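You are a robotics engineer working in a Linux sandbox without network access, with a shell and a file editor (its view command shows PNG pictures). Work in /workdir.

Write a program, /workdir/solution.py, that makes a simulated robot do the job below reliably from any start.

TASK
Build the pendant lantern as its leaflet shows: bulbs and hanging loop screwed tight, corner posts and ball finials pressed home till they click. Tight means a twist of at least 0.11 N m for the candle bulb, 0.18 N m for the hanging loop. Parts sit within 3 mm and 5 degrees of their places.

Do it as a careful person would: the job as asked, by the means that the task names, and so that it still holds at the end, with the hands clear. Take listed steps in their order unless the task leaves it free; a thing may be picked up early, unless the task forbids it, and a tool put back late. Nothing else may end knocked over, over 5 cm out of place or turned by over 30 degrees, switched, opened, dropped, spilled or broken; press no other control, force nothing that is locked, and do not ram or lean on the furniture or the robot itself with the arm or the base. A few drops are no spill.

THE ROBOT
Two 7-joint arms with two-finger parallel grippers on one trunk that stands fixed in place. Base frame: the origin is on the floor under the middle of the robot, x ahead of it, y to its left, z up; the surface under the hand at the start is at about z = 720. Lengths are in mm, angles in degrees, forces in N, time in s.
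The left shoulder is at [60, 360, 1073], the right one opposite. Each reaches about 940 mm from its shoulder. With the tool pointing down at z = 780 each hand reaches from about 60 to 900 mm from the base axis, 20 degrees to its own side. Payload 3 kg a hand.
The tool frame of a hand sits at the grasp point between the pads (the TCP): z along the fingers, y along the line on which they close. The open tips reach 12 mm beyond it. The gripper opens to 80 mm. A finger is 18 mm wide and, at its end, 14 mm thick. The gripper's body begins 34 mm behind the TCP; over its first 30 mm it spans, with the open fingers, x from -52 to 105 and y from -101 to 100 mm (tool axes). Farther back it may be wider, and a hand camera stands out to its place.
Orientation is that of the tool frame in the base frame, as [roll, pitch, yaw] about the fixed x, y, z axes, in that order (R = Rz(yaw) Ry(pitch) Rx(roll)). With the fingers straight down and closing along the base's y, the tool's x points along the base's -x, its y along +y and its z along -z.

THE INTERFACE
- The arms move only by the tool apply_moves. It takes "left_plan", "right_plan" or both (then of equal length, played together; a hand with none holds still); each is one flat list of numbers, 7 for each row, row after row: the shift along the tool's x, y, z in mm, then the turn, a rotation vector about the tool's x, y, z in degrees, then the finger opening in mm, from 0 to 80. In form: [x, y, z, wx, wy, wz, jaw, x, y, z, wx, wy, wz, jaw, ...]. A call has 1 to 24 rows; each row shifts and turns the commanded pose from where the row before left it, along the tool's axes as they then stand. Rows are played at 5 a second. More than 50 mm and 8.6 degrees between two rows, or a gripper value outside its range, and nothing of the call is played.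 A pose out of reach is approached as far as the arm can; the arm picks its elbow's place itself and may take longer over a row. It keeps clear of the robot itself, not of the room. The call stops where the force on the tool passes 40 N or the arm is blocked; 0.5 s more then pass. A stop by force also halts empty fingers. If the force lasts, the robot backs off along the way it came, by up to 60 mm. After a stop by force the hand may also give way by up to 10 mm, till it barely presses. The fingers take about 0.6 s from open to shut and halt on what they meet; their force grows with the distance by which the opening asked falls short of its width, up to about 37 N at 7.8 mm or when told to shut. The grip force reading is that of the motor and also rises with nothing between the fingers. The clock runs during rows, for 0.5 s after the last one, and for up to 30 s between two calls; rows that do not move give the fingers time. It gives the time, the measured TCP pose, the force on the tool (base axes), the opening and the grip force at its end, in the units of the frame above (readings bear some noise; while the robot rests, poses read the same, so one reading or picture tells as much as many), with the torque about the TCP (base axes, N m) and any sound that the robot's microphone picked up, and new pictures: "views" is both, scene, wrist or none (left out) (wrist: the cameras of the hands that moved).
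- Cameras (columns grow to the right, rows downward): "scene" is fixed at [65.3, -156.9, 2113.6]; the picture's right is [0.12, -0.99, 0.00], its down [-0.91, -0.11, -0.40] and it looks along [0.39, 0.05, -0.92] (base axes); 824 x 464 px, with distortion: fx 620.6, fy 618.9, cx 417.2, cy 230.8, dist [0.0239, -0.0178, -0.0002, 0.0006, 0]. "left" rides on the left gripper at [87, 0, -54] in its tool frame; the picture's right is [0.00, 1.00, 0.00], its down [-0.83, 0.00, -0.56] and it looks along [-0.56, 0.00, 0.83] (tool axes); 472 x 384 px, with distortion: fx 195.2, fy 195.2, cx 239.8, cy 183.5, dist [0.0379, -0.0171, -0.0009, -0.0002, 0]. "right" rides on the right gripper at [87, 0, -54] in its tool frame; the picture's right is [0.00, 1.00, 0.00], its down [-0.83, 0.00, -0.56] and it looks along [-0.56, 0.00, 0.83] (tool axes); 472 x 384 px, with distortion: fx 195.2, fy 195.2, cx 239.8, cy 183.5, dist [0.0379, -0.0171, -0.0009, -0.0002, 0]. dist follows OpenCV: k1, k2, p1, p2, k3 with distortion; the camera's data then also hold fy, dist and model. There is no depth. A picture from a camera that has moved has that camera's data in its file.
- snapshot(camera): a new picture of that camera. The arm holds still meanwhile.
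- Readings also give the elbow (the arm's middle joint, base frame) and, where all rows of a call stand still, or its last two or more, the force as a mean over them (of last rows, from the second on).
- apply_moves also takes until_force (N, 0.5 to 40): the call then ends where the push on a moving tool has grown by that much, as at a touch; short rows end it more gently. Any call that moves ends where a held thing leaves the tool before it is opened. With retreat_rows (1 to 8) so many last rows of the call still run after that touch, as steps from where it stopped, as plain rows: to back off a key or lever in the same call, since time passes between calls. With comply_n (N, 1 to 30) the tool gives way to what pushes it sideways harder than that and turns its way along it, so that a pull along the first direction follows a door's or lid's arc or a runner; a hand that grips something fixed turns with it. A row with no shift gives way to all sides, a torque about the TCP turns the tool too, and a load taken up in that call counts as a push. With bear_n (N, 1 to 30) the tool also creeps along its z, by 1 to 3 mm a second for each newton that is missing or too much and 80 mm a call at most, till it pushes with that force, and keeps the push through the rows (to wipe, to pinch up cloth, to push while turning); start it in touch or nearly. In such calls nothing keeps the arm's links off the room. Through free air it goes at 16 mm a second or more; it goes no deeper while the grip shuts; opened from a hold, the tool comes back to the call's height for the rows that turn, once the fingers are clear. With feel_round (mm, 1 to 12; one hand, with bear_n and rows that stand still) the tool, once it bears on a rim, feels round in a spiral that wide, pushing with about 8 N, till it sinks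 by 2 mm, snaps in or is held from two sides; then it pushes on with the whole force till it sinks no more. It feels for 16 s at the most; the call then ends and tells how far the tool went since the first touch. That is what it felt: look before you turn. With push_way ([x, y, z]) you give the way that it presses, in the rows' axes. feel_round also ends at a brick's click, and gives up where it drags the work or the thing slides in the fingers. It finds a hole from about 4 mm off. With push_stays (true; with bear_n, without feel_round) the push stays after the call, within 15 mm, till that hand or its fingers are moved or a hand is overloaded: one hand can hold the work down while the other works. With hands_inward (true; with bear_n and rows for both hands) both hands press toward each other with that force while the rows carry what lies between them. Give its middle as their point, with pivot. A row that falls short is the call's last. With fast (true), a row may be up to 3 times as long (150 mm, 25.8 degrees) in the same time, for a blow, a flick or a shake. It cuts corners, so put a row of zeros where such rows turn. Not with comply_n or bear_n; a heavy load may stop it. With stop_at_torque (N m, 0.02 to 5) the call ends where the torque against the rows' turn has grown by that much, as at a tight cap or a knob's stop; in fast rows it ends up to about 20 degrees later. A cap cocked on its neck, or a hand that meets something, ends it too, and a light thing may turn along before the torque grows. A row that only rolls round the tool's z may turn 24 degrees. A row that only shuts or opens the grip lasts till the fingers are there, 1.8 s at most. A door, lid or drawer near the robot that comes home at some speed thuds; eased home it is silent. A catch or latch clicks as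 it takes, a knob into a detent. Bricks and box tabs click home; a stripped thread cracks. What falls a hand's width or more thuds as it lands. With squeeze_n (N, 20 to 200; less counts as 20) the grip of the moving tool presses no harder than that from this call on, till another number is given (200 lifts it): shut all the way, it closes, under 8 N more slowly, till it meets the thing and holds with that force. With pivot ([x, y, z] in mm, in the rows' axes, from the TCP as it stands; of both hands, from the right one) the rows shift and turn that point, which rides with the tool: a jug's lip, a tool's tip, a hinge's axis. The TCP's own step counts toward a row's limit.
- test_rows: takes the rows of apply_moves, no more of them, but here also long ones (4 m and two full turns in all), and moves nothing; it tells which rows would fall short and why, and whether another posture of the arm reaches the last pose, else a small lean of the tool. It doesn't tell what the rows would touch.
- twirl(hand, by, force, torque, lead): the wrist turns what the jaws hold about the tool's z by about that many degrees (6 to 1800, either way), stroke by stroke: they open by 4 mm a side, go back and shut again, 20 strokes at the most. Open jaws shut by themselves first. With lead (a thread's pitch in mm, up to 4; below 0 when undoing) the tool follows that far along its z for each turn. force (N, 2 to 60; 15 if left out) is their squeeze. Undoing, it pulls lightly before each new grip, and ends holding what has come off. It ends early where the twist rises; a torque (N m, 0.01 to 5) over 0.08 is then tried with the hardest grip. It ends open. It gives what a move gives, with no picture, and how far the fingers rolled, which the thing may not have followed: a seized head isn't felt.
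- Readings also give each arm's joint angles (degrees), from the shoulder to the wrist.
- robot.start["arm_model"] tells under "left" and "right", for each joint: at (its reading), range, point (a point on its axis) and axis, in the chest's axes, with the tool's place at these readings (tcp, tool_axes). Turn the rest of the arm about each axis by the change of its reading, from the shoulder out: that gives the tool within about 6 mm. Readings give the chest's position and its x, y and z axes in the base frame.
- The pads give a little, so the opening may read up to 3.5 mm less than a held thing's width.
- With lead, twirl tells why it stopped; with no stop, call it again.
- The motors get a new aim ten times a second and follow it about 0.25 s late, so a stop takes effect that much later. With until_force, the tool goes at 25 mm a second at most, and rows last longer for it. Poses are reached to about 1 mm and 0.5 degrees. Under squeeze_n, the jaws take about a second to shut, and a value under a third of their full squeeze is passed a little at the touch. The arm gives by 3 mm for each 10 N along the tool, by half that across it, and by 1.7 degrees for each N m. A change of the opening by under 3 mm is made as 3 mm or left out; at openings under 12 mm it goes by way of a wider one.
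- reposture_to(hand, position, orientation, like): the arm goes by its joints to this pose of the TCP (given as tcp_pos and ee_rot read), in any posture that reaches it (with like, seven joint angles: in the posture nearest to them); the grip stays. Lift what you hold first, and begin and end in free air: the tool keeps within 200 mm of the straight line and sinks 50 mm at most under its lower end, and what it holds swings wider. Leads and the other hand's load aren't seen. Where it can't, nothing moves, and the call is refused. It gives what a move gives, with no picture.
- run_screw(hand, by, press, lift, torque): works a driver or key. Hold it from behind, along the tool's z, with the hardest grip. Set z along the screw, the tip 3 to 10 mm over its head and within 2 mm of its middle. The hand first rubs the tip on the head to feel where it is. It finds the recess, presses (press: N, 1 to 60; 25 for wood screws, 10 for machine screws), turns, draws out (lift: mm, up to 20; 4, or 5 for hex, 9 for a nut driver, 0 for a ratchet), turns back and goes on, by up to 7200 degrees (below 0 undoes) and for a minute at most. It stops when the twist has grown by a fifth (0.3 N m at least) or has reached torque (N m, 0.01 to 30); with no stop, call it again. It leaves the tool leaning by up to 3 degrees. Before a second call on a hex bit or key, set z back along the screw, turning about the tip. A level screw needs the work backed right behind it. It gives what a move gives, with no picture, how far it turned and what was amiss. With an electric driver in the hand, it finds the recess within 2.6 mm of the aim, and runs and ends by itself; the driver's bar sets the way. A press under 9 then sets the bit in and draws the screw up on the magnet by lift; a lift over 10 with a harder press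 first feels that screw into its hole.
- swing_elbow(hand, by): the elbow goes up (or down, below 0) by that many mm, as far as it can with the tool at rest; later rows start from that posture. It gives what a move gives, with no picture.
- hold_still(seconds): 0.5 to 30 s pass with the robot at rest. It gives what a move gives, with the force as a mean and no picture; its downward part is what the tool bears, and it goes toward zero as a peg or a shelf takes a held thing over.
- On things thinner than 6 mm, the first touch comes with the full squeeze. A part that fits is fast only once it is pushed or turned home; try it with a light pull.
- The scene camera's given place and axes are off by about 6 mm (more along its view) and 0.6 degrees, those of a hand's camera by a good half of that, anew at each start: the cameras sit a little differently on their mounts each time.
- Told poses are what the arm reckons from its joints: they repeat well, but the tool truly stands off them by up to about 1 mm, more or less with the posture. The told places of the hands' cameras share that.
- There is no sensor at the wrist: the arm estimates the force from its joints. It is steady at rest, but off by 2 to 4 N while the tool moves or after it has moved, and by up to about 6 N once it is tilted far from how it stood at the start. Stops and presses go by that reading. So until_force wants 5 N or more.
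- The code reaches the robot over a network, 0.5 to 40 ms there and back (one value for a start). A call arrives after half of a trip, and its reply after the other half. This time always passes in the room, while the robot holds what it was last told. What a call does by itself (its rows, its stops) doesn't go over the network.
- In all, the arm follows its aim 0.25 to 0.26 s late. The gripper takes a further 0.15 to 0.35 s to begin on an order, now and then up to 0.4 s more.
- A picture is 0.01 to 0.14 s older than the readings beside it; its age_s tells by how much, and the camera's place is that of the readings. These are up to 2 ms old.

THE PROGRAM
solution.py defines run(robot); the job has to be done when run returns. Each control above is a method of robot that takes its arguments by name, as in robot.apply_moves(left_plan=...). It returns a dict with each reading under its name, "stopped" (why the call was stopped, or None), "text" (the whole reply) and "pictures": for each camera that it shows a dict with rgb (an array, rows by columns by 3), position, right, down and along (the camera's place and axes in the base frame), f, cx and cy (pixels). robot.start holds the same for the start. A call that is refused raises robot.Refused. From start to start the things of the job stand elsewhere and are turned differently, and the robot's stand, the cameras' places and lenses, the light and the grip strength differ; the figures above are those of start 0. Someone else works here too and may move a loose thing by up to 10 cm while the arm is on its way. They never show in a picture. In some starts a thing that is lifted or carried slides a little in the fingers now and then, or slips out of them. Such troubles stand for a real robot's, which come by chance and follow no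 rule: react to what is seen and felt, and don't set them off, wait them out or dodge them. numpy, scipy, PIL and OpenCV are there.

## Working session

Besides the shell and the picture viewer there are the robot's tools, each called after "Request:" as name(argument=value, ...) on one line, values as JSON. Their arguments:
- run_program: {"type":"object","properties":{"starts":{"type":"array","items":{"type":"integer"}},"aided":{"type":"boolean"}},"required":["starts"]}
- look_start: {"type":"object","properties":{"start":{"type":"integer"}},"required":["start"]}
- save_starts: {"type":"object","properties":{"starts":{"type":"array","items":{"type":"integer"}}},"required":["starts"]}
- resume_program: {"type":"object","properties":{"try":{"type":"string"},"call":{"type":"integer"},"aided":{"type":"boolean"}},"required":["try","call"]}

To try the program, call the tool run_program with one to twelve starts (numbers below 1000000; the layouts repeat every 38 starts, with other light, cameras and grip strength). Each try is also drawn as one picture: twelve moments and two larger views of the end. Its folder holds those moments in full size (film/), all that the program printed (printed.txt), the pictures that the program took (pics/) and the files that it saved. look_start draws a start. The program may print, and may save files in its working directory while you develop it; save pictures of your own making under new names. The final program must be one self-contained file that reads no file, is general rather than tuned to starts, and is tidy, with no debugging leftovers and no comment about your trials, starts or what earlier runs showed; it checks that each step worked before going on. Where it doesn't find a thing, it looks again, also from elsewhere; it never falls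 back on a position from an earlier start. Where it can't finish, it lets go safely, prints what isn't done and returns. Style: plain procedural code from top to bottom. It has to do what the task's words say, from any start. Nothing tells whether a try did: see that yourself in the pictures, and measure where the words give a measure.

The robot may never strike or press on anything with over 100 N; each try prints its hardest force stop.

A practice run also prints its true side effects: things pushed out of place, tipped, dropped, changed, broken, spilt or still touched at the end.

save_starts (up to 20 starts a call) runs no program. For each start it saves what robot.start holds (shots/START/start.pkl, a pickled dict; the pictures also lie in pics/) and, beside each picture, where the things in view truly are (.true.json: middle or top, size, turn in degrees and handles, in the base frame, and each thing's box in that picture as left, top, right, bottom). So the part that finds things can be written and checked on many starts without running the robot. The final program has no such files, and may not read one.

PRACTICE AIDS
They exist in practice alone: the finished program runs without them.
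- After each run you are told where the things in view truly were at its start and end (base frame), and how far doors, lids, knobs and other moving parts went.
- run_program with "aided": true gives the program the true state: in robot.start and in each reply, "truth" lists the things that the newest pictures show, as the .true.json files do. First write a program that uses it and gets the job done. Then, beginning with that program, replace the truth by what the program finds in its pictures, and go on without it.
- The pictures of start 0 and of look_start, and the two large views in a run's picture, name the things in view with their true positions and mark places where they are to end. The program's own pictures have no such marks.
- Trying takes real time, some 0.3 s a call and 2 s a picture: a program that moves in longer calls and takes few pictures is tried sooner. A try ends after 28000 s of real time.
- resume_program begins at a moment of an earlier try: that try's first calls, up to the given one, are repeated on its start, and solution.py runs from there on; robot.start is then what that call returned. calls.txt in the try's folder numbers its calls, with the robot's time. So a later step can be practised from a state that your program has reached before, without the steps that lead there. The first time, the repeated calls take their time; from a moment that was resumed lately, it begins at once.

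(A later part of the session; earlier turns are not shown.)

```bash
cd /workdir; cat src/s9_job.py | head -520
```

```text
# ---------------------------------------------------------------- handling

THREADS = {"bulb": dict(lead=2.5, twist=0.22, sweep=180), "loop": dict(lead=1.5, twist=0.3, sweep=270)}
TWIRL_JAW = 48.0
CLICKING = ("post", "finial")
TOUCH, PRESS = 7.0, 28.0
PECKS = np.vstack([np.zeros((1, 3)), 1.4 * compass(6)[[0, 3, 1, 4, 2, 5]], 2.8 * compass(12)[[0, 6, 1, 7, 11, 5, 2, 8, 10, 4, 3, 9]]])


def lower(hand, tool, speed, force=TOUCH):
    """Go to a pose or till the hand meets something. Gives how far above the pose it ends."""
    play(hand, line(ARMS[hand]["aim"], tool, speed), until_force=force)
    return tool_pose(hand)[2, 3] - tool[2, 3]


def rise(hand, by):
    move(hand, shift(z=by) @ ARMS[hand]["aim"], 8.0)


def opening(thing, tool):
    """An opening that passes the thing easily and still leaves room round the fingers."""
    least, points = span(thing["kind"], inverse(tool) @ thing["pose"]), obstacles(besides(thing))
    return least + next((more for more in (16, 11, 8) if hand_room(tool, least + more, points) > 3), 6)


def look_again(thing, view):
    """Bring a thing and its neighbours up to date from a close picture."""
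    for other in [thing] + [one for one in besides(thing, the("base")) if one["seat"] is None]:
        kind, others, points = other["kind"], posed(besides(other)), carry(other["pose"], CORES[other["kind"]])
        seen = in_sight(view, points, others)
        if seen.mean() > 0.6 and sample(view["colours"], project(view, points[seen]))[:, GREEN].mean() > 0.6:
            raise Setback(f"a {kind} is no longer where it was")
        if other is thing:
            pose, agree = fit_either_way(kind, other["pose"], [view], others, 4)
            if agree < 0.45:
                raise Setback(f"the {kind} does not look as it did")
            other["pose"] = pose


def close_on(hand, thing, tool):
    """Come down over a thing and grip it."""
    if lower(hand, tool, 5.0, 10.0) > 4:
        raise Setback(f"the hand met something on its way to the {thing['kind']}")
    wide = span(thing["kind"], inverse(tool) @ thing["pose"])
    if not 0.45 * wide < set_jaws(hand, 0) < wide + 4:
        raise Setback(f"the fingers did not close on the {thing['kind']}")


def loosened(hand):
    """Whether the opening tells that the held thing has slid since its grip was last measured."""
    return bool(abs(reading(hand, "grip_width") - ARMS[hand]["load"]["width"]) > 0.5)


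def seen_grip(hand, view, off):
    """How the held thing sits in the fingers, and whether it has slid by more than so many mm."""
    thing, tool, others = ARMS[hand]["load"], view["tool"], posed(besides())
    axes = turn(z=heading(tool[:3, 1]) - 90)[:3, :3]

    def fitted(drop, aside, down):
        return fit(SHAPES[thing["kind"]], shift(z=-drop) @ tool @ thing["grip"], [view],
                   [aside, 0.2, down, 0.3, 1.5 * down, 0.3 * down], others, 2 + 2.5 * down, axes)

    near, near_agree = fitted(0, off, off)
    drops = (0, 8, 16, 24, 32) if loosened(hand) else (0,)
    far, far_agree = likeliest(thing["kind"], [fitted(drop, 1.5, 4) for drop in drops], [view], others)
    slid = far_agree > (0.5 if loosened(hand) else max(near_agree + 0.1, 0.5)) and apart(near, far) > 2
    return inverse(tool) @ (far if slid else near) if slid or near_agree > 0.5 else thing["grip"], slid


def check_load(hand, hover, view):
    """Measure the grip near a pose, where the held thing stands out best from what is behind it."""
    load, others, points = ARMS[hand]["load"], posed(besides()), obstacles(besides())
    hover = shift(z=30 * loosened(hand)) @ hover
    tools = [hover] + [shift(*out * (way + 0.25 * UP)) @ hover for out in (40, 80) for way in compass(8)]
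    costs = strain(hand, tools, [view["jaw"]] * len(tools), 0, points)
    tools = [hover] + [tool for tool, cost in zip(tools, costs)
                       if cost < 8 and load_room(load, tool, points) > 10 and within_table(tool[:3, 3]) > 100]

    def worth(tool):
        edges = edge_points({**view, "tool": tool}, SHAPES[load["kind"]], tool @ load["grip"], others)
        return len(edges) * (1 - apart(tool, hover) / 2000)

    travel(hand, max(tools, key=worth))
    load.update(grip=seen_grip(hand, look(hand), 0.8)[0], width=reading(hand, "grip_width"))


def take(thing, hand, grip):
    """Pick a thing up. Gives False where a close look shows that it wants another plan."""
    planned = tool_for(thing["kind"], thing["pose"], grip)
    ARMS[hand]["jaw"] = opening(thing, planned)
    travel(hand, shift(z=LIFT) @ planned, planned)
    look_again(thing, look(hand))
    tool = tool_for(thing["kind"], thing["pose"], grip)
    if apart(tool, planned) > 8 or np.linalg.norm(turn_between(tool, planned)) > 12 or \
            hand_room(tool, opening(thing, tool), obstacles(besides(thing))) <= 0:
        return False
    set_jaws(hand, opening(thing, tool))
    move(hand, shift(z=LIFT - 8) @ tool)
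    close_on(hand, thing, tool)
    thing["grip"] = shift(*carry(inverse(tool_pose(hand)), tool[:3, 3]) * (1, 0, 1)) @ inverse(tool) @ thing["pose"]
    ARMS[hand]["load"], thing["width"] = thing, reading(hand, "grip_width")
    rise(hand, LIFT)
    LINK["clicked"] = False
    if loosened(hand):
        raise Setback(f"the {thing['kind']} slid in the fingers")
    return True


def let_go(hand, pose):
    """Open the fingers round the held thing, which stands at this pose, and rise clear of it."""
    thing, arm = ARMS[hand]["load"], ARMS[hand]
    thing["pose"] = pose
    set_jaws(hand, opening(thing, arm["aim"]))
    arm["load"] = None
    rise(hand, LIFT)


def peck_in(hand, tool, depth, pecks):
    """From just over a tool pose at a mouth, go so deep into it, trying these offsets. Tells whether it went."""
    arm, weight = ARMS[hand], -reading(hand, "force")[2]
    for peck in pecks @ turn(z=heading(tool[:3, 1]) + 90)[:3, :3].T:
        if lower(hand, shift(*peck + 3 * UP) @ tool, 3.0, 10.0) > 4:
            return LINK["clicked"]
        if lower(hand, shift(*peck - min(depth, 7) * UP) @ tool, 1.5) < 3.5:
            if depth < 8 or lower(hand, shift(*peck - depth * UP) @ tool, 4.0) < max(depth - 25, 4):
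                return True
        if LINK["clicked"]:
            return True
        deepest = arm["aim"]
        rise(hand, tool[2, 3] + 5 - deepest[2, 3])
        if -reading(hand, "force")[2] > weight + 9:  # the part holds fast, and what took it comes up with it
            move(hand, deepest, 3.0)
            return True
    return False


def set_down(hand, end, leeway=15.0):
    """Put the held thing down at a resting pose, or where it touches no more than leeway above that."""
    thing = ARMS[hand]["load"]
    slot = thing["kind"] == "post" and not lies(end) and end[2, 3] > TABLE_Z + 4
    if slot or loosened(hand):
        check_load(hand, shift(z=LIFT) @ end @ inverse(thing["grip"]), look(hand))
    tool = end @ inverse(thing["grip"])
    travel(hand, shift(z=LIFT) @ tool, tool)
    if slot:
        down = peck_in(hand, shift(z=RACK_TOP - RACK_FLOOR) @ tool, RACK_TOP - RACK_FLOOR, PECKS)
    else:
        down = lower(hand, tool_for(thing["kind"], end, thing["grip"]), 4.0) < leeway
    if not down:
        raise Setback(f"something is in the way of setting the {thing['kind']} down")
    let_go(hand, end)


def sight_lantern(view):
    """The shift and turn that take the lantern from where it is thought to be to where this picture shows it."""
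    host = next((roof for roof in every("roof") if roof["seat"] is not None), the("base"))
    form, load = SHAPES[host["kind"]], ARMS[view["hand"]]["load"]
    others = posed(besides(host)) + ([(SHAPES[load["kind"]], view["tool"] @ load["grip"])] if load else [])
    pose, agree = fit(form, host["pose"], [view], [2, 2, 0.7, 0.2, 0.2, 1], others)
    note('   SIGHT', host["kind"], len(edge_points(view, form, host["pose"], others)), '%.2f' % agree)
    if agree < 0.3 and len(edge_points(view, form, host["pose"], others)) > 80:
        raise Setback("the lantern is no longer where it was")
    return pose @ inverse(host["pose"]) if agree > 0.4 else np.eye(4)


def insert(hand, end):
    """Bring the held part over its place and lower it there. Gives its pose."""
    thing, view = ARMS[hand]["load"], look(hand)
    kind, depth = thing["kind"], STEPS[thing["kind"]]["mouth"] - STEPS[thing["kind"]]["low"]
    for attempt, pecks in enumerate((PECKS[:7], PECKS[:7], PECKS)):
        check_load(hand, shift(z=depth + 15) @ end @ inverse(thing["grip"]), view)
        tool = end @ inverse(thing["grip"])
        travel(hand, shift(z=depth + 15) @ tool, tool)
        for gap in (7, 4):
            view = look(hand)
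            mouth = sight_lantern(view) @ shift(z=depth) @ end
            mouth = shift(*mouth[:3, 3]) @ turn(z=heading(mouth[:3, 0]))
            tool = mouth @ inverse(thing["grip"])
            lower(hand, shift(z=gap) @ tool, 3.0)
        doubtful = attempt == 0 and (loosened(hand) or seen_grip(hand, view, 0.3)[1])
        if not doubtful and peck_in(hand, tool, depth, pecks):
            return shift(z=-depth) @ mouth
        rise(hand, max(tool[2, 3] + 15 - ARMS[hand]["aim"][2, 3], 10))
    raise Setback(f"the {kind} does not go onto its place")


def widest_sweep(thing, spot, wanted):
    """The hand and the range of yaws that best give so long a free turn over an upright part."""
    points, found = obstacles(besides(thing)), []
    for hand in HANDS:
        yaws = easy_yaw(hand, spot) + np.arange(-150, 151, 10)
        costs = strain(hand, [hand_pose(spot - 7 * UP, yaw) for yaw in yaws], [TWIRL_JAW] * len(yaws), LIFT, points)
        detours = (apart(ARMS[hand]["aim"], thing["pose"]) + np.abs(yaws - hand_angles(hand, ARMS[hand]["aim"])[0])) / 200
        found += [(min(yaws[j] - yaws[i], wanted) - 4 * costs[i:j + 1].max() - detours[j], hand, yaws[i], yaws[j])
                  for i, j in itertools.combinations(range(len(yaws)), 2)]
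    if max(found)[0] == -np.inf:
        raise Setback(f"no hand has room over the {thing['kind']}")
    return max(found)[1:]


def press_home(hand):
    """Push straight down till the part has clicked."""
    for force in (PRESS, PRESS + 6):
        if not LINK["clicked"]:
            lower(hand, shift(z=-34) @ ARMS[hand]["aim"], 1.5, force)


def press_on_top(thing):
    """Press a part home with the tips of the shut fingers. Gives the hand that did it."""
    top, found = carry(thing["pose"], SHAPES[thing["kind"]]["corners"][:, 2].max() * UP), []
    for hand, lean in itertools.product(HANDS, (0, 12, -12, 24, -24)):
        tools = [hand_pose(top, easy_yaw(hand, top) + yaw, lean) @ shift(5 * np.sign(lean), 0, -12) for yaw in range(-150, 151, 15)]
        costs = strain(hand, tools, [TWIRL_JAW] * len(tools), LIFT, obstacles(besides(thing)))
        detours = [(apart(ARMS[hand]["aim"], tool) + np.linalg.norm(turn_between(ARMS[hand]["aim"], tool))) / 800 for tool in tools]
        found += [(cost + detour + abs(lean) / 3, hand, tool) for cost, detour, tool in zip(costs, detours, tools)]
    cost, hand, tool = min(found, key=lambda way: way[0])
    if cost == np.inf:
        raise Setback(f"no hand has room over the {thing['kind']}")
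    travel(hand, shift(z=14) @ tool, tool)
    set_jaws(hand, 0)
    press_home(hand)
    rise(hand, LIFT)
    set_jaws(hand, TWIRL_JAW)
    if not LINK["clicked"]:
        raise Setback(f"the {thing['kind']} does not click")
    return hand


def screw_tight(thing):
    """Turn a part that stands on its thread till it has twice borne the full twist. Gives the hand that did it."""
    kind, thread = thing["kind"], THREADS[thing["kind"]]
    spot = carry(thing["pose"], STEPS[kind]["standing"][0] * UP)
    hand, least, most = widest_sweep(thing, spot, thread["sweep"])
    arm = ARMS[hand]
    arm["jaw"] = TWIRL_JAW
    travel(hand, hand_pose(spot + LIFT * UP, most), hand_pose(spot, most))
    look_again(thing, look(hand))
    spot = carry(thing["pose"], STEPS[kind]["standing"][0] * UP)
    if lower(hand, hand_pose(spot, most), 5.0, 10.0) > 4:
        raise Setback(f"the hand met something on its way to the {kind}")
    held = 0
    for _ in range(int(16 / thread["lead"] * 360 / min(most - least, 120))):
        first = most if kind == "bulb" else most + 5 - (most + 5 - heading(thing["pose"][:3, 0])) % 180
        play(hand, sweep(hand, arm["aim"], hand_pose(spot, first), 25.0))
        reply = command("twirl", hand=hand, by=float(np.clip(first - least, 20, 178)), force=15, lead=thread["lead"],
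                        torque=thread["twist"])
        arm.update(aim=tool_pose(hand), rests=0)
        set_jaws(hand, TWIRL_JAW)
        rolled = first - hand_angles(hand, tool_pose(hand))[0]
        sunk = min(rolled * thread["lead"] / 360, thing["pose"][2, 3] - TABLE_Z - STEPS[kind]["seat"])
        spot, thing["pose"] = spot - sunk * UP, thing["pose"] @ shift(z=-sunk) @ turn(z=-rolled)
        held = held + 1 if "rose to the torque" in (reply["stopped"] or "") else 0
        if held == 2:
            rise(hand, LIFT)
            return hand
    raise Setback(f"the {kind} does not come tight")


def check_seat(hand, thing, place):
    """See that a part sits where it belongs, and count it as built in."""
    views = [look(hand)]
    move_base(sight_lantern(views[0]) @ the("base")["pose"])
    kind, base = thing["kind"], the("base")["pose"]
    seat = shift(*place, STEPS[kind]["seat"]) @ turn(z=heading(thing["pose"][:3, 0]) - heading(base[:3, 0]))
    for yaws in ((), (-60, 60)):
        views += close_views(hand, middle_of(kind, base @ seat), yaws)
        pose, agree = fit(SHAPES[kind], base @ seat, views, [1, 1, 3, 0.3, 0.3, 2], posed(besides(thing)))
        note('   SEAT', kind, pose[:3, 3] - (base @ seat)[:3, 3], '%.2f' % agree)
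        if agree > 0.45 and (np.abs(pose - base @ seat)[:3, 3] < (3, 3, 4)).all():
            thing.update(pose=base @ seat, seat=seat)
            return
    raise Setback(f"the {kind} does not sit right")


# ---------------------------------------------------------------- the job

FAILED = []  # the hands and tool poses at which a carry of the present step has ended in a setback


def alike(a, b):
    return apart(a, b) < 15 and np.linalg.norm(turn_between(a, b)) < 18


def workable(thing, ways):
    """The easiest of these ways that the arm can follow through, those that have failed before last."""
    def ends(way):
        return thing["pose"] @ inverse(way[2]), way[3] @ inverse(way[2])

    def failures(way):
        return sum(way[1] == hand and alike(tool, pose) for hand, pose in FAILED for tool in ends(way))

    tried = []
    for way in sorted(ways, key=failures):
        (_, hand, grip, end), (pick, put) = way, ends(way)
        if failures(way) > 1 or len(tried) == 8:
            break
        if any(hand == was and alike(pick, a) and alike(put, b) for was, a, b in tried):
            continue
        tried.append((hand, pick, put))
        lifted, jaw, step = shift(z=LIFT) @ pick, span(thing["kind"], grip), STEPS[thing["kind"]]
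        hover = shift(z=step["mouth"] - step["low"] + 15 if on_base(end) else LIFT) @ put
        ARMS[hand]["load"], thing["grip"] = thing, grip
        corners = find_way(hand, postures(hand, [lifted])[0], lifted, hover, put, jaw, thing)
        ARMS[hand]["load"] = None
        if corners:
            return thing, hand, grip, end
    return None


def on_base(pose):
    return np.abs(carry(inverse(the("base")["pose"]), pose[:3, 3])[:2]).max() < 85


def transfer(thing, hand, grip, end):
    """Carry out a plan. Gives False where a close look shows that it wants another."""
    note('PLAN', thing["kind"], hand, desc(thing["pose"]), 'pick', hand_angles(hand, thing["pose"] @ inverse(grip)), 'to', end[:3, 3], hand_angles(hand, end @ inverse(grip)))
    FAILED.append((hand, thing["pose"] @ inverse(grip)))
    taken = take(thing, hand, grip)
    if taken:
        FAILED[-1] = hand, end @ inverse(grip)
        if on_base(end):
            thing["pose"] = insert(hand, end)
        else:
            set_down(hand, end)
    FAILED.pop()
    return taken


def loose(kind):
    return [thing for thing in every(kind) if thing["seat"] is None]


def way_aside(thing):
    return workable(thing, carries_aside(thing, seat_order(thing["kind"])[-1]))


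def way_to_room(thing):
    """A plan to move a part aside that keeps the hands from this one, or None."""
    middle = middle_of(thing["kind"], thing["pose"])
    near = [(np.linalg.norm(middle_of(kind, other["pose"]) - middle), other) for kind in ORDER for other in loose(kind)
            if other is not thing and (kind != "post" or lies(other["pose"]))]
    near = [other for distance, other in sorted(near, key=lambda pair: pair[0]) if distance < 200]
    if effort(thing, obstacles(besides(thing, *near))) >= effort(thing, obstacles(besides(thing))) - 2:
        return None
    near.sort(key=lambda other: effort(thing, obstacles(besides(thing, other))))
    return next(filter(None, map(way_aside, near)), None)


def push_out(thing):
    """Push a thing that can't be gripped into the open, if there is a way. It then has to be looked for anew."""
    for _, hand, start, end in pushes(thing):
        if not any(hand == was and alike(start, pose) for was, pose in FAILED):
            note('PUSH', thing["kind"], hand, desc(thing["pose"]), start[:3, 3], hand_angles(hand, start), end[:3, 3])
            FAILED.append((hand, start))
            ARMS[hand]["jaw"] = 14.0
            travel(hand, shift(z=LIFT) @ start, start)
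            set_jaws(hand, 0)
            if lower(hand, start, 4.0) < 4:
                lower(hand, end, 2.0, 10.0)
                move(hand, blend(ARMS[hand]["aim"], start, 0.1), 2.0)
            rise(hand, LIFT)
            raise Setback(f"a {thing['kind']} had to be pushed into the open")


def next_carry(kind, places):
    """The plan that brings a part of this kind nearer to one of these places, if it can be to the first."""
    def ways_to(thing, place):
        return [] if askew(thing) else carries_to_seat(kind, thing["pose"], place, obstacles(besides(thing)))

    def plans():
        for ways, thing in choices:
            yield workable(thing, ways)
            yield workable(thing, carries_aside(thing, places[0]))
        for _, thing in choices:
            yield from (workable(thing, ways_to(thing, place)) for place in places[1:])
            yield way_to_room(thing)

    choices = sorted(((ways_to(thing, places[0]), thing) for thing in loose(kind)),
                     key=lambda choice: (not on_base(choice[1]["pose"]), choice[0][0][0] if choice[0] else np.inf))
    plan = next(filter(None, plans()), None)
    if plan is None:
        for _, thing in choices:
            push_out(thing)
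        FAILED.clear()
        raise Setback(f"no {kind} is within reach" if choices else f"no {kind} is to be seen")
    return plan


def bring(kind, places):
    """Get a part of this kind onto one of these places. Gives it and the hand that still holds it."""
    for _ in range(8):
        thing, hand, grip, end = next_carry(kind, places)
        if transfer(thing, hand, grip, end) and on_base(end):
            return thing, hand
    raise Setback(f"no {kind} could be brought to its place")


def stands_on(thing, place):
    """Whether a part stands on this place, pushed home or not."""
    at, step = inverse(the("base")["pose"]) @ thing["pose"], STEPS[thing["kind"]]
    return at[2, 2] > 0.97 and np.allclose(at[:2, 3], place, atol=6) and step["seat"] - 8 < at[2, 3] < step["low"] + 5


def build_in(kind, places):
    """Build in one part of this kind, at one of these places."""
    thing = next((thing for thing in loose(kind) for place in places if stands_on(thing, place)), None)
    hand = nearest_hand(the("base")["pose"][:3, 3])
    if thing is None:
        thing, hand = bring(kind, places)
        if kind == "post" and ARMS[hand]["aim"][2, 2] < -0.6:
            press_home(hand)
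        let_go(hand, thing["pose"])
    if kind in CLICKING and not LINK["clicked"]:
        hand = press_on_top(thing)
    if kind in THREADS:
        checkpoint('screw')
        hand = screw_tight(thing)
    check_seat(hand, thing, min(places, key=lambda place: apart(the("base")["pose"] @ shift(*place), thing["pose"])))
    LINK["clicked"] = False


def clear_ahead(step):
    """Before a step, move parts aside that the hands could hardly get at from then on."""
    for kind in ORDER[ORDER.index(step) + 1:]:
        stages = ORDER[ORDER.index(step):ORDER.index(kind) + 1]
        for thing in loose(kind):
            for _ in range(4):
                if any(effort(thing, outlook(thing, stage)) < HARD for stage in reversed(stages)):
                    break
                plan = way_aside(thing) or way_to_room(thing)
                if plan is None and effort(thing, obstacles(besides(thing))) == np.inf:
                    push_out(thing)
                if plan is None or transfer(*plan) and plan[0] is thing:
                    break


def open_places(kind):
    taken = [thing["seat"][:2, 3] for thing in every(kind) if thing["seat"] is not None]
    return [place for place in seat_order(kind) if not any(np.allclose(place, other) for other in taken)]


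def to_do():
    """The kind of each part that is not built in yet, in the leaflet's order."""
    return [kind for kind in ORDER for _ in range(missing(kind) + len(loose(kind)))]


def put_back(hand):
    """Put the held thing back where it came from, or else on a free spot of the table."""
    thing, aim = ARMS[hand]["load"], ARMS[hand]["aim"]
    home = thing["pose"]
    away = (aim @ thing["grip"] - home)[:3, 3]
    if np.linalg.norm(away[:2]) < 8 and lower(hand, shift(z=-away[2]) @ aim, 3.0) < LIFT - 7:
        let_go(hand, home)
        return
    lower(hand, shift(z=30) @ aim, 5.0, 15.0)
    try:
        set_down(hand, home, LIFT)
    except Setback:
        if not holds(hand):
            raise
        lowest = carry(home, SHAPES[thing["kind"]]["corners"])[:, 2].min()
        lower(hand, shift(z=30) @ ARMS[hand]["aim"], 5.0, 15.0)
        set_down(hand, shift(*free_spots(thing)[0] - (*middle_of(thing["kind"], home)[:2], lowest)) @ home, LIFT)


def free_hand(hand):
    """After a setback, put back what the hand still holds and lift it clear."""
    arm = ARMS[hand]
    if arm["load"] and holds(hand):
        put_back(hand)
    else:
        arm["load"] = None
        set_jaws(hand, arm["jaw"] or reading(hand, "grip_width") + 10)
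        if arm["aim"][2, 3] < SURVEY_Z:
            rise(hand, 20)


def look_over():
    """Free both hands and find out where everything is."""
    for hand in HANDS:
        free_hand(hand)
    views = scan()
    if "backdrops" in ROOM:
        take_stock(views)
    else:
        first_survey(views)
    checkpoint('scanned')
    for kind in filter(missing, STEPS):
        search(kind, views)


def build(unsure=True):
    """Work through the leaflet. After a setback, look the table over and try again."""
    setbacks, cleared = 0, None
    while setbacks < 7 and (unsure or to_do()):
        try:
            if unsure:
                look_over()
                checkpoint('surveyed')
                unsure, cleared = False, None
            kind = to_do()[0]
            if cleared != kind and setbacks < 3:
                clear_ahead(kind)
                cleared = kind
            checkpoint(kind)
            build_in(kind, open_places(kind))
            setbacks = 0
            FAILED.clear()
        except Setback as setback:
            print(f"Setback: {setback}.")
            note('SETBACK', setback, [f.name for f in traceback.extract_tb(setback.__traceback__)])
            setbacks, unsure = setbacks + 1, True


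def put_down_here(hand):
    """Lower what the hand holds till it touches, and let go."""
    if ARMS[hand]["load"]:
        lower(hand, shift(z=TABLE_Z + 14 - ARMS[hand]["aim"][2, 3]) @ ARMS[hand]["aim"], 4.0)
```

```bash
cd /workdir; tail -20 src/s9_job.py; cat src/s1_basics.py src/s3_parts.py src/s5_arm.py
```

```text
        lower(hand, shift(z=TABLE_Z + 14 - ARMS[hand]["aim"][2, 3]) @ ARMS[hand]["aim"], 4.0)
        let_go(hand, tool_pose(hand) @ ARMS[hand]["load"]["grip"])


def withdraw():
    """End with both hands empty and clear of the work, and tell what is not done."""
    for hand, action in itertools.product(HANDS, (free_hand, put_down_here, park)):
        try:
            action(hand)
        except Setback as setback:
            print(f"Setback: {setback}.")
    print(f"Not built in: {', '.join(to_do())}." if to_do() else "The lantern is built.")


def run(robot):
    connect(robot)
    for hand in HANDS:
        play(hand, line(ARMS[hand]["aim"], shift(z=max(SURVEY_Z - ARMS[hand]["aim"][2, 3], 0) + 2) @ ARMS[hand]["aim"], 30.0))
    build()
    withdraw()
"""Build the pendant lantern in the order of its leaflet.

Lengths are in mm, angles in degrees, forces in N. A pose is a 4 x 4 matrix. A part's own
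frame has its origin in the middle of its foot and z up along its axis, as it sits when built.
"""
import itertools

import cv2
import numpy as np
from scipy import ndimage
from scipy.spatial import ConvexHull, cKDTree
from scipy.spatial.transform import Rotation

HANDS = ("right", "left")
TABLE_Z = 720.0
UP = np.array([0.0, 0.0, 1.0])


# ---------------------------------------------------------------- poses

def unit(v):
    v = np.asarray(v, float)
    return v / np.maximum(np.linalg.norm(v, axis=-1, keepdims=True), 1e-9)


def shift(x=0.0, y=0.0, z=0.0):
    pose = np.eye(4)
    pose[:3, 3] = x, y, z
    return pose


def turn(x=0.0, y=0.0, z=0.0):
    """The pose that turns by this rotation vector."""
    pose = np.eye(4)
    pose[:3, :3] = cv2.Rodrigues(np.radians([x, y, z]))[0]
    return pose


def inverse(pose):
    back = np.eye(4)
    back[:3, :3] = pose[:3, :3].T
    back[:3, 3] = -pose[:3, :3].T @ pose[:3, 3]
    return back


def carry(pose, points):
    return np.asarray(points, float) @ pose[:3, :3].T + pose[:3, 3]


def turn_between(a, b):
    """The rotation vector from pose a to pose b, in the axes of a."""
    return Rotation.from_matrix(a[:3, :3].T @ b[:3, :3]).as_rotvec(degrees=True)


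def angle(u, v):
    return float(np.degrees(np.arccos(np.clip(unit(u) @ unit(v), -1, 1))))


def heading(v):
    return float(np.degrees(np.arctan2(v[1], v[0])))


def wrap(degrees):
    return (degrees + 180.0) % 360.0 - 180.0


def apart(a, b):
    return float(np.linalg.norm(a[:3, 3] - b[:3, 3]))


# ---------------------------------------------------------------- the kit

STEMS = 37.0 * compass(12)[[3, 7, 11], :2]
CORNERS = 73.0 * np.array([(1, 1), (-1, 1), (-1, -1), (1, -1)])
RACK_SLOTS, RACK_FLOOR, RACK_TOP = (-84.0, -28.0, 28.0, 84.0), 8.0, 36.0
BLOCK_HOLES = (-70.0, 0.0, 70.0)
BULB_GLASS = [(16.5, 7.3), (23, 10.8), (28, 13.7), (38, 16), (47, 16), (63, 12.2), (73, 7.6), (85, 0.6)]
FINIAL_BALL = [(11, 5.2), (13, 7), (16, 8.4), (19, 8.8), (22, 8.4), (25, 7), (26.5, 5.8), (28, 4)]


def unlined(solid):
    return {**solid, "creases": [], "limbs": []}


def base_shape():
    pieces = [box(BLACK, (-84.6, -84.6, 2), (84.6, 84.6, 8))]
    for low, high in ((-83.4, -72), (72, 83.4)):
        pieces += [box(BLACK, (-73, low, 8), (73, high, 16.4)), box(BLACK, (low, -73, 8), (high, 73, 16.4))]
    for x, y in CORNERS:
        pieces += [box(BLACK, (x - 12, y - 12, 8), (x + 12, y + 12, 30.3), 3.0), square_hole(BLACK, x, y, 30.3, 6.4)]
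    for x, y in STEMS:
        pieces += [unlined(lathe(BRASS, [(8, 13), (22, 13)], x, y)), lathe(BRASS, [(22, 8.9), (90, 8.9)], x, y),
                   round_hole(BRASS, x, y, 90, 6.4)]
    return shape(*pieces)


def roof_shape():
    pieces = [lathe(BLACK, [(28, 14), (52, 14)]), lathe(BRASS, [(52, 4), (71, 4)])]
    for low, high in ((-85, -63), (63, 85)):
        pieces += [box(BLACK, (-85, low, 0), (85, high, 10)), box(BLACK, (low, -63, 0), (high, 63, 10))]
    pieces += [round_hole(BLACK, x, y, 10, 3.7) for x, y in CORNERS]
    for way in compass(4):
        rib = [way * out + UP * z for out, z in ((72, 11.7), (57, 17.6), (42, 19), (27, 22), (12, 31.7))]
        pieces += [rod(BLACK, a, b, 4) for a, b in zip(rib, rib[1:])]
    return shape(*pieces)


def loop_shape():
    ring = compass(18)[:, [0, 2, 1]] * 14.7 + 30.6 * UP
    return shape(lathe(BRASS, [(0, 12.2), (11, 12.2)]), round_hole(BRASS, 0, 0, 0, 4.2, -1),
                 *[rod(BRASS, a, b, 2.9) for a, b in zip(ring, np.roll(ring, 1, axis=0))])


def tube_shape(colour, foot, top, height, bore):
    return shape(lathe(colour, [(0, foot), (height, top)]), round_hole(colour, 0, 0, height, bore),
                 round_hole(colour, 0, 0, 0, bore, -1))


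SHAPES = {
    "base": base_shape(),
    "roof": roof_shape(),
    "loop": loop_shape(),
    "finial": shape(lathe(BRASS, [(0, 8.15), (10.4, 8.15)]), lathe(BRASS, FINIAL_BALL), round_hole(BRASS, 0, 0, 0, 3.1, -1)),
    "cup": tube_shape(BRASS, 19.1, 21.1, 12.2, 9.8),
    "sleeve": tube_shape(WHITE, 12, 12, 55, 9.7),
    "collar": tube_shape(BLACK, 15.1, 15.45, 11.6, 4.4),
    "bulb": shape(lathe(WHITE, [(0.5, 5.4), (16.5, 5.4)]), lathe(WHITE, BULB_GLASS)),
    "post": shape(box(BLACK, (-6, -6, 0), (6, 6, 175), 3.0), lathe(BLACK, [(175, 3), (192, 3), (194.5, 1.5)])),
    "rack": shape(box(WOOD, (-110, -32, 0), (110, 32, RACK_TOP))),
    "block": shape(box(WOOD, (-100, -28, 0), (100, 28, 24.5)), *[round_hole(WOOD, x, 0, 24.5, 7) for x in BLOCK_HOLES]),
}
FINGER = shape(box(BLACK, (-9, 0, -7), (9, 14.5, 12)),
               piece(WHITE, [(side * 10, y, z) for side in (-1, 1)
                             for y, z in ((9, -6), (17, -6), (16, -22), (27, -22), (13, -36), (27, -36))]))
PALM = shape(box(WHITE, (-20, -102, -100), (20, 102, -34)))


def gripper_at(tool, jaw):
    return [(PALM, tool), (FINGER, tool @ shift(y=jaw / 2)), (FINGER, tool @ turn(z=180) @ shift(y=jaw / 2))]


# ---------------------------------------------------------------- the arms

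LINK = {"clicked": False}  # the robot, its latest readings, and whether the part in work has clicked
ARMS = {hand: {} for hand in HANDS}  # each arm's model, commanded pose and opening, and what it holds


class Setback(Exception):
    """A step did not come off."""


def connect(robot):
    LINK.update(robot=robot, readings=robot.start)
    chest = shift(*robot.start["chest position"])
    chest[:3, :3] = np.transpose(robot.start["chest axes"])
    for hand in HANDS:
        model = robot.start["arm_model"][hand]
        tool = shift(*model["tcp"])
        tool[:3, :3] = Rotation.from_matrix(np.transpose(model["tool_axes"])).as_matrix()
        ARMS[hand].update(at=np.array(model["at"]), range=np.array(model["range"]), tool=chest @ tool,
                          points=carry(chest, model["point"]), axes=unit(model["axis"]) @ chest[:3, :3].T,
                          aim=tool_pose(hand), rests=0, jaw=80.0, load=None)


def reading(hand, name):
    return np.array(LINK["readings"][f"{hand}_{name}"], float)


def tool_pose(hand):
    pose = shift(*reading(hand, "tcp_pos"))
    pose[:3, :3] = Rotation.from_euler("xyz", reading(hand, "ee_rot"), degrees=True).as_matrix()
    return pose


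def holds(hand):
    return reading(hand, "grip_width") > 2


def command(name, **arguments):
    try:
        LINK["readings"] = getattr(LINK["robot"], name)(**arguments)
    except LINK["robot"].Refused as refusal:
        raise Setback(f"{name} was refused: {refusal}") from refusal
    LINK["clicked"] |= any(sound in str(LINK["readings"].get("heard")) for sound in ("snap", "click"))
    return LINK["readings"]


def hand_pose(place, yaw, lean=0.0, roll=0.0):
    """A tool pose. With no lean it points down and its camera looks toward yaw; lean raises the camera."""
    return shift(*place) @ turn(z=yaw) @ turn(x=roll) @ turn(y=lean + 180.0)


def hand_angles(hand, pose):
    """A tool pose's yaw, lean and roll, the yaw on the turn that suits the wrist."""
    across, along = pose[:3, 1], pose[:3, 2]
    middle = easy_yaw(hand, pose[:3, 3])
    yaw = middle + wrap(heading(across) - 90 - middle)
    roll = np.degrees(np.arcsin(np.clip(across[2], -1, 1)))
    along = along @ (turn(z=yaw) @ turn(x=roll))[:3, :3]
    return np.array([yaw, np.degrees(np.arctan2(-along[0], -along[2])), roll])


def bearing(hand, place):
    return heading(np.asarray(place)[:2] - ARMS[hand]["points"][0, :2])


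def stretch(hand, place):
    return float(np.linalg.norm(np.asarray(place)[:2] - ARMS[hand]["points"][0, :2]))


def easy_yaw(hand, place):
    """The yaw at which the last joint is in the middle of its range."""
    return bearing(hand, place) - ARMS[hand]["axes"][0, 2] * ARMS[hand]["range"][6].mean()


def arm_frames(hand, joints):
    """For rows of joint angles: the tool poses and each joint's point and axis."""
    arm = ARMS[hand]
    frames = np.tile(np.eye(4), (len(joints), 1, 1))
    points, axes = [], []
    for point, axis, change in zip(arm["points"], arm["axes"], np.radians(joints - arm["at"]).T):
        points.append(frames[:, :3, :3] @ point + frames[:, :3, 3])
        axes.append(frames[:, :3, :3] @ axis)
        cross = np.cross(np.eye(3), axis)
        step = np.tile(np.eye(4), (len(joints), 1, 1))
        step[:, :3, :3] += np.sin(change)[:, None, None] * cross + (1 - np.cos(change))[:, None, None] * (cross @ cross)
        step[:, :3, 3] = point - step[:, :3, :3] @ point
        frames = frames @ step
    return frames @ arm["tool"], np.stack(points, 1), np.stack(axes, 1)


def stepped(hand, joints, poses, wish=0.0):
    """Rows of joint angles moved toward tool poses by the least motion, as the robot does it."""
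    tools, points, axes = arm_frames(hand, joints)
    twist = Rotation.from_matrix(poses[:, :3, :3] @ tools[:, :3, :3].transpose(0, 2, 1)).as_rotvec()
    error = np.hstack([(poses[:, :3, 3] - tools[:, :3, 3]) / 300, twist])
    effect = np.concatenate([np.cross(axes, tools[:, None, :3, 3] - points) / 300, axes], axis=2)
    left = error - np.einsum("nij,ni->nj", effect, np.radians(wish + 0 * joints))
    weights = np.linalg.solve(effect.transpose(0, 2, 1) @ effect + 0.0005 * np.eye(6), left[..., None])
    step = wish + np.degrees(effect @ weights)[..., 0]
    return joints + step / np.maximum(np.abs(step).max(1, keepdims=True) / 20, 1)


def spare_turn(hand, joints, poses):
    """How far each row of joint angles stays from the limits; below zero where it misses its pose."""
    low, high = ARMS[hand]["range"].T
    low = low + (0, 0, 0, 28, 0, 0, 0)  # the elbow is straight well before its stop
    spare = np.minimum(joints - low, high - joints).min(1)
    miss = np.linalg.norm((arm_frames(hand, joints)[0] - poses)[:, :3] * (100, 100, 100, 1), axis=(1, 2))
    return np.where(miss < 1.5, np.minimum(spare, 85 - np.abs(joints[:, 2])), -1.0)


def postures(hand, poses):
    """The joint angles at these tool poses, when the arm comes from above with its elbow up."""
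    poses, side = np.array(poses), ARMS[hand]["axes"][0, 2]
    starts, joints = [], []
    for pose in poses:
        yaw, way = hand_angles(hand, pose)[0], bearing(hand, pose[:3, 3])
        inward = turn(z=way)[:3, 0] * min(650 - stretch(hand, pose[:3, 3]), 0)
        starts.append(hand_pose(pose[:3, 3] + inward + 60 * UP, yaw))
        joints.append([side * way, 25, 0, 120, 0, 35, side * (way - yaw)])
    starts, joints = np.array(starts), np.array(joints)
    for _ in range(8):
        joints = stepped(hand, joints, starts, -joints * (0, 0, 1, 0, 0, 0, 0))
    turns = Rotation.from_matrix(starts[:, :3, :3].transpose(0, 2, 1) @ poses[:, :3, :3]).as_rotvec()
    for share in np.minimum(np.arange(1, 25) / 20, 1):
        between = starts + share * (poses - starts)
        between[:, :3, :3] = starts[:, :3, :3] @ Rotation.from_rotvec(share * turns).as_matrix()
        joints = stepped(hand, joints, between)
    return joints


def follow(hand, joints, poses):
    """The joint angles that the arm goes through along these poses."""
    rows = [np.array(joints, float)[None]]
    for pose in poses:
        rows.append(stepped(hand, stepped(hand, rows[-1], pose[None]), pose[None]))
    return np.vstack(rows[1:])


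def blend(a, b, share):
    pose = a @ turn(*(turn_between(a, b) * share))
    pose[:3, 3] += (b[:3, 3] - a[:3, 3]) * share
    return pose


def play(hand, poses, **options):
    """Play one row to each pose. Gives why it stopped, or None."""
    arm = ARMS[hand]
    for first in range(0, len(poses), 24):
        rows = []
        for pose in poses[first:first + 24]:
            rows += [*carry(inverse(arm["aim"]), pose[:3, 3]), *turn_between(arm["aim"], pose), arm["jaw"]]
            arm["aim"] = pose
        stopped = command("apply_moves", **{f"{hand}_plan": [float(v) for v in rows]}, **options)["stopped"]
        actual = tool_pose(hand)
        astray = apart(arm["aim"], actual) > 8 or np.linalg.norm(turn_between(arm["aim"], actual)) > 3
        if stopped or astray or "bear_n" in options or "comply_n" in options:
            arm.update(aim=actual, rests=0)
        if arm["load"] and arm["jaw"] == 0 and not holds(hand):
            raise Setback(f"the {arm['load']['kind']} slipped out of the fingers")
        if stopped:
            return stopped
    return None


def line(a, b, speed):
    """The poses of the rows from a to b, at so many mm a row."""
    count = max(apart(a, b) / speed, np.linalg.norm(turn_between(a, b)) / min(8.0, speed), 1)
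    return [blend(a, b, share) for share in np.linspace(0, 1, int(np.ceil(count)) + 1)[1:]]


def settle(hand):
    """Come to rest in free air, and learn from the reading where the commanded pose lies."""
    arm = ARMS[hand]
    play(hand, [arm["aim"]])
    arm["rests"] = min(arm["rests"] + 1, 4)
    arm["aim"] = blend(arm["aim"], tool_pose(hand), 1 / arm["rests"])


def move(hand, pose, speed=15.0):
    """A straight move through free air."""
    stopped = play(hand, line(ARMS[hand]["aim"], pose, speed))
    if stopped:
        raise Setback(stopped)


def set_jaws(hand, opening, squeeze=200):
    ARMS[hand]["jaw"] = float(np.clip(opening, 0, 80))
    play(hand, [ARMS[hand]["aim"]] * 4, squeeze_n=squeeze)
    return float(reading(hand, "grip_width"))


def look(hand):
    settle(hand)
    picture = LINK["robot"].snapshot(camera=hand)["pictures"][hand]
    return make_view(picture, hand, tool_pose(hand), float(reading(hand, "grip_width")))
```

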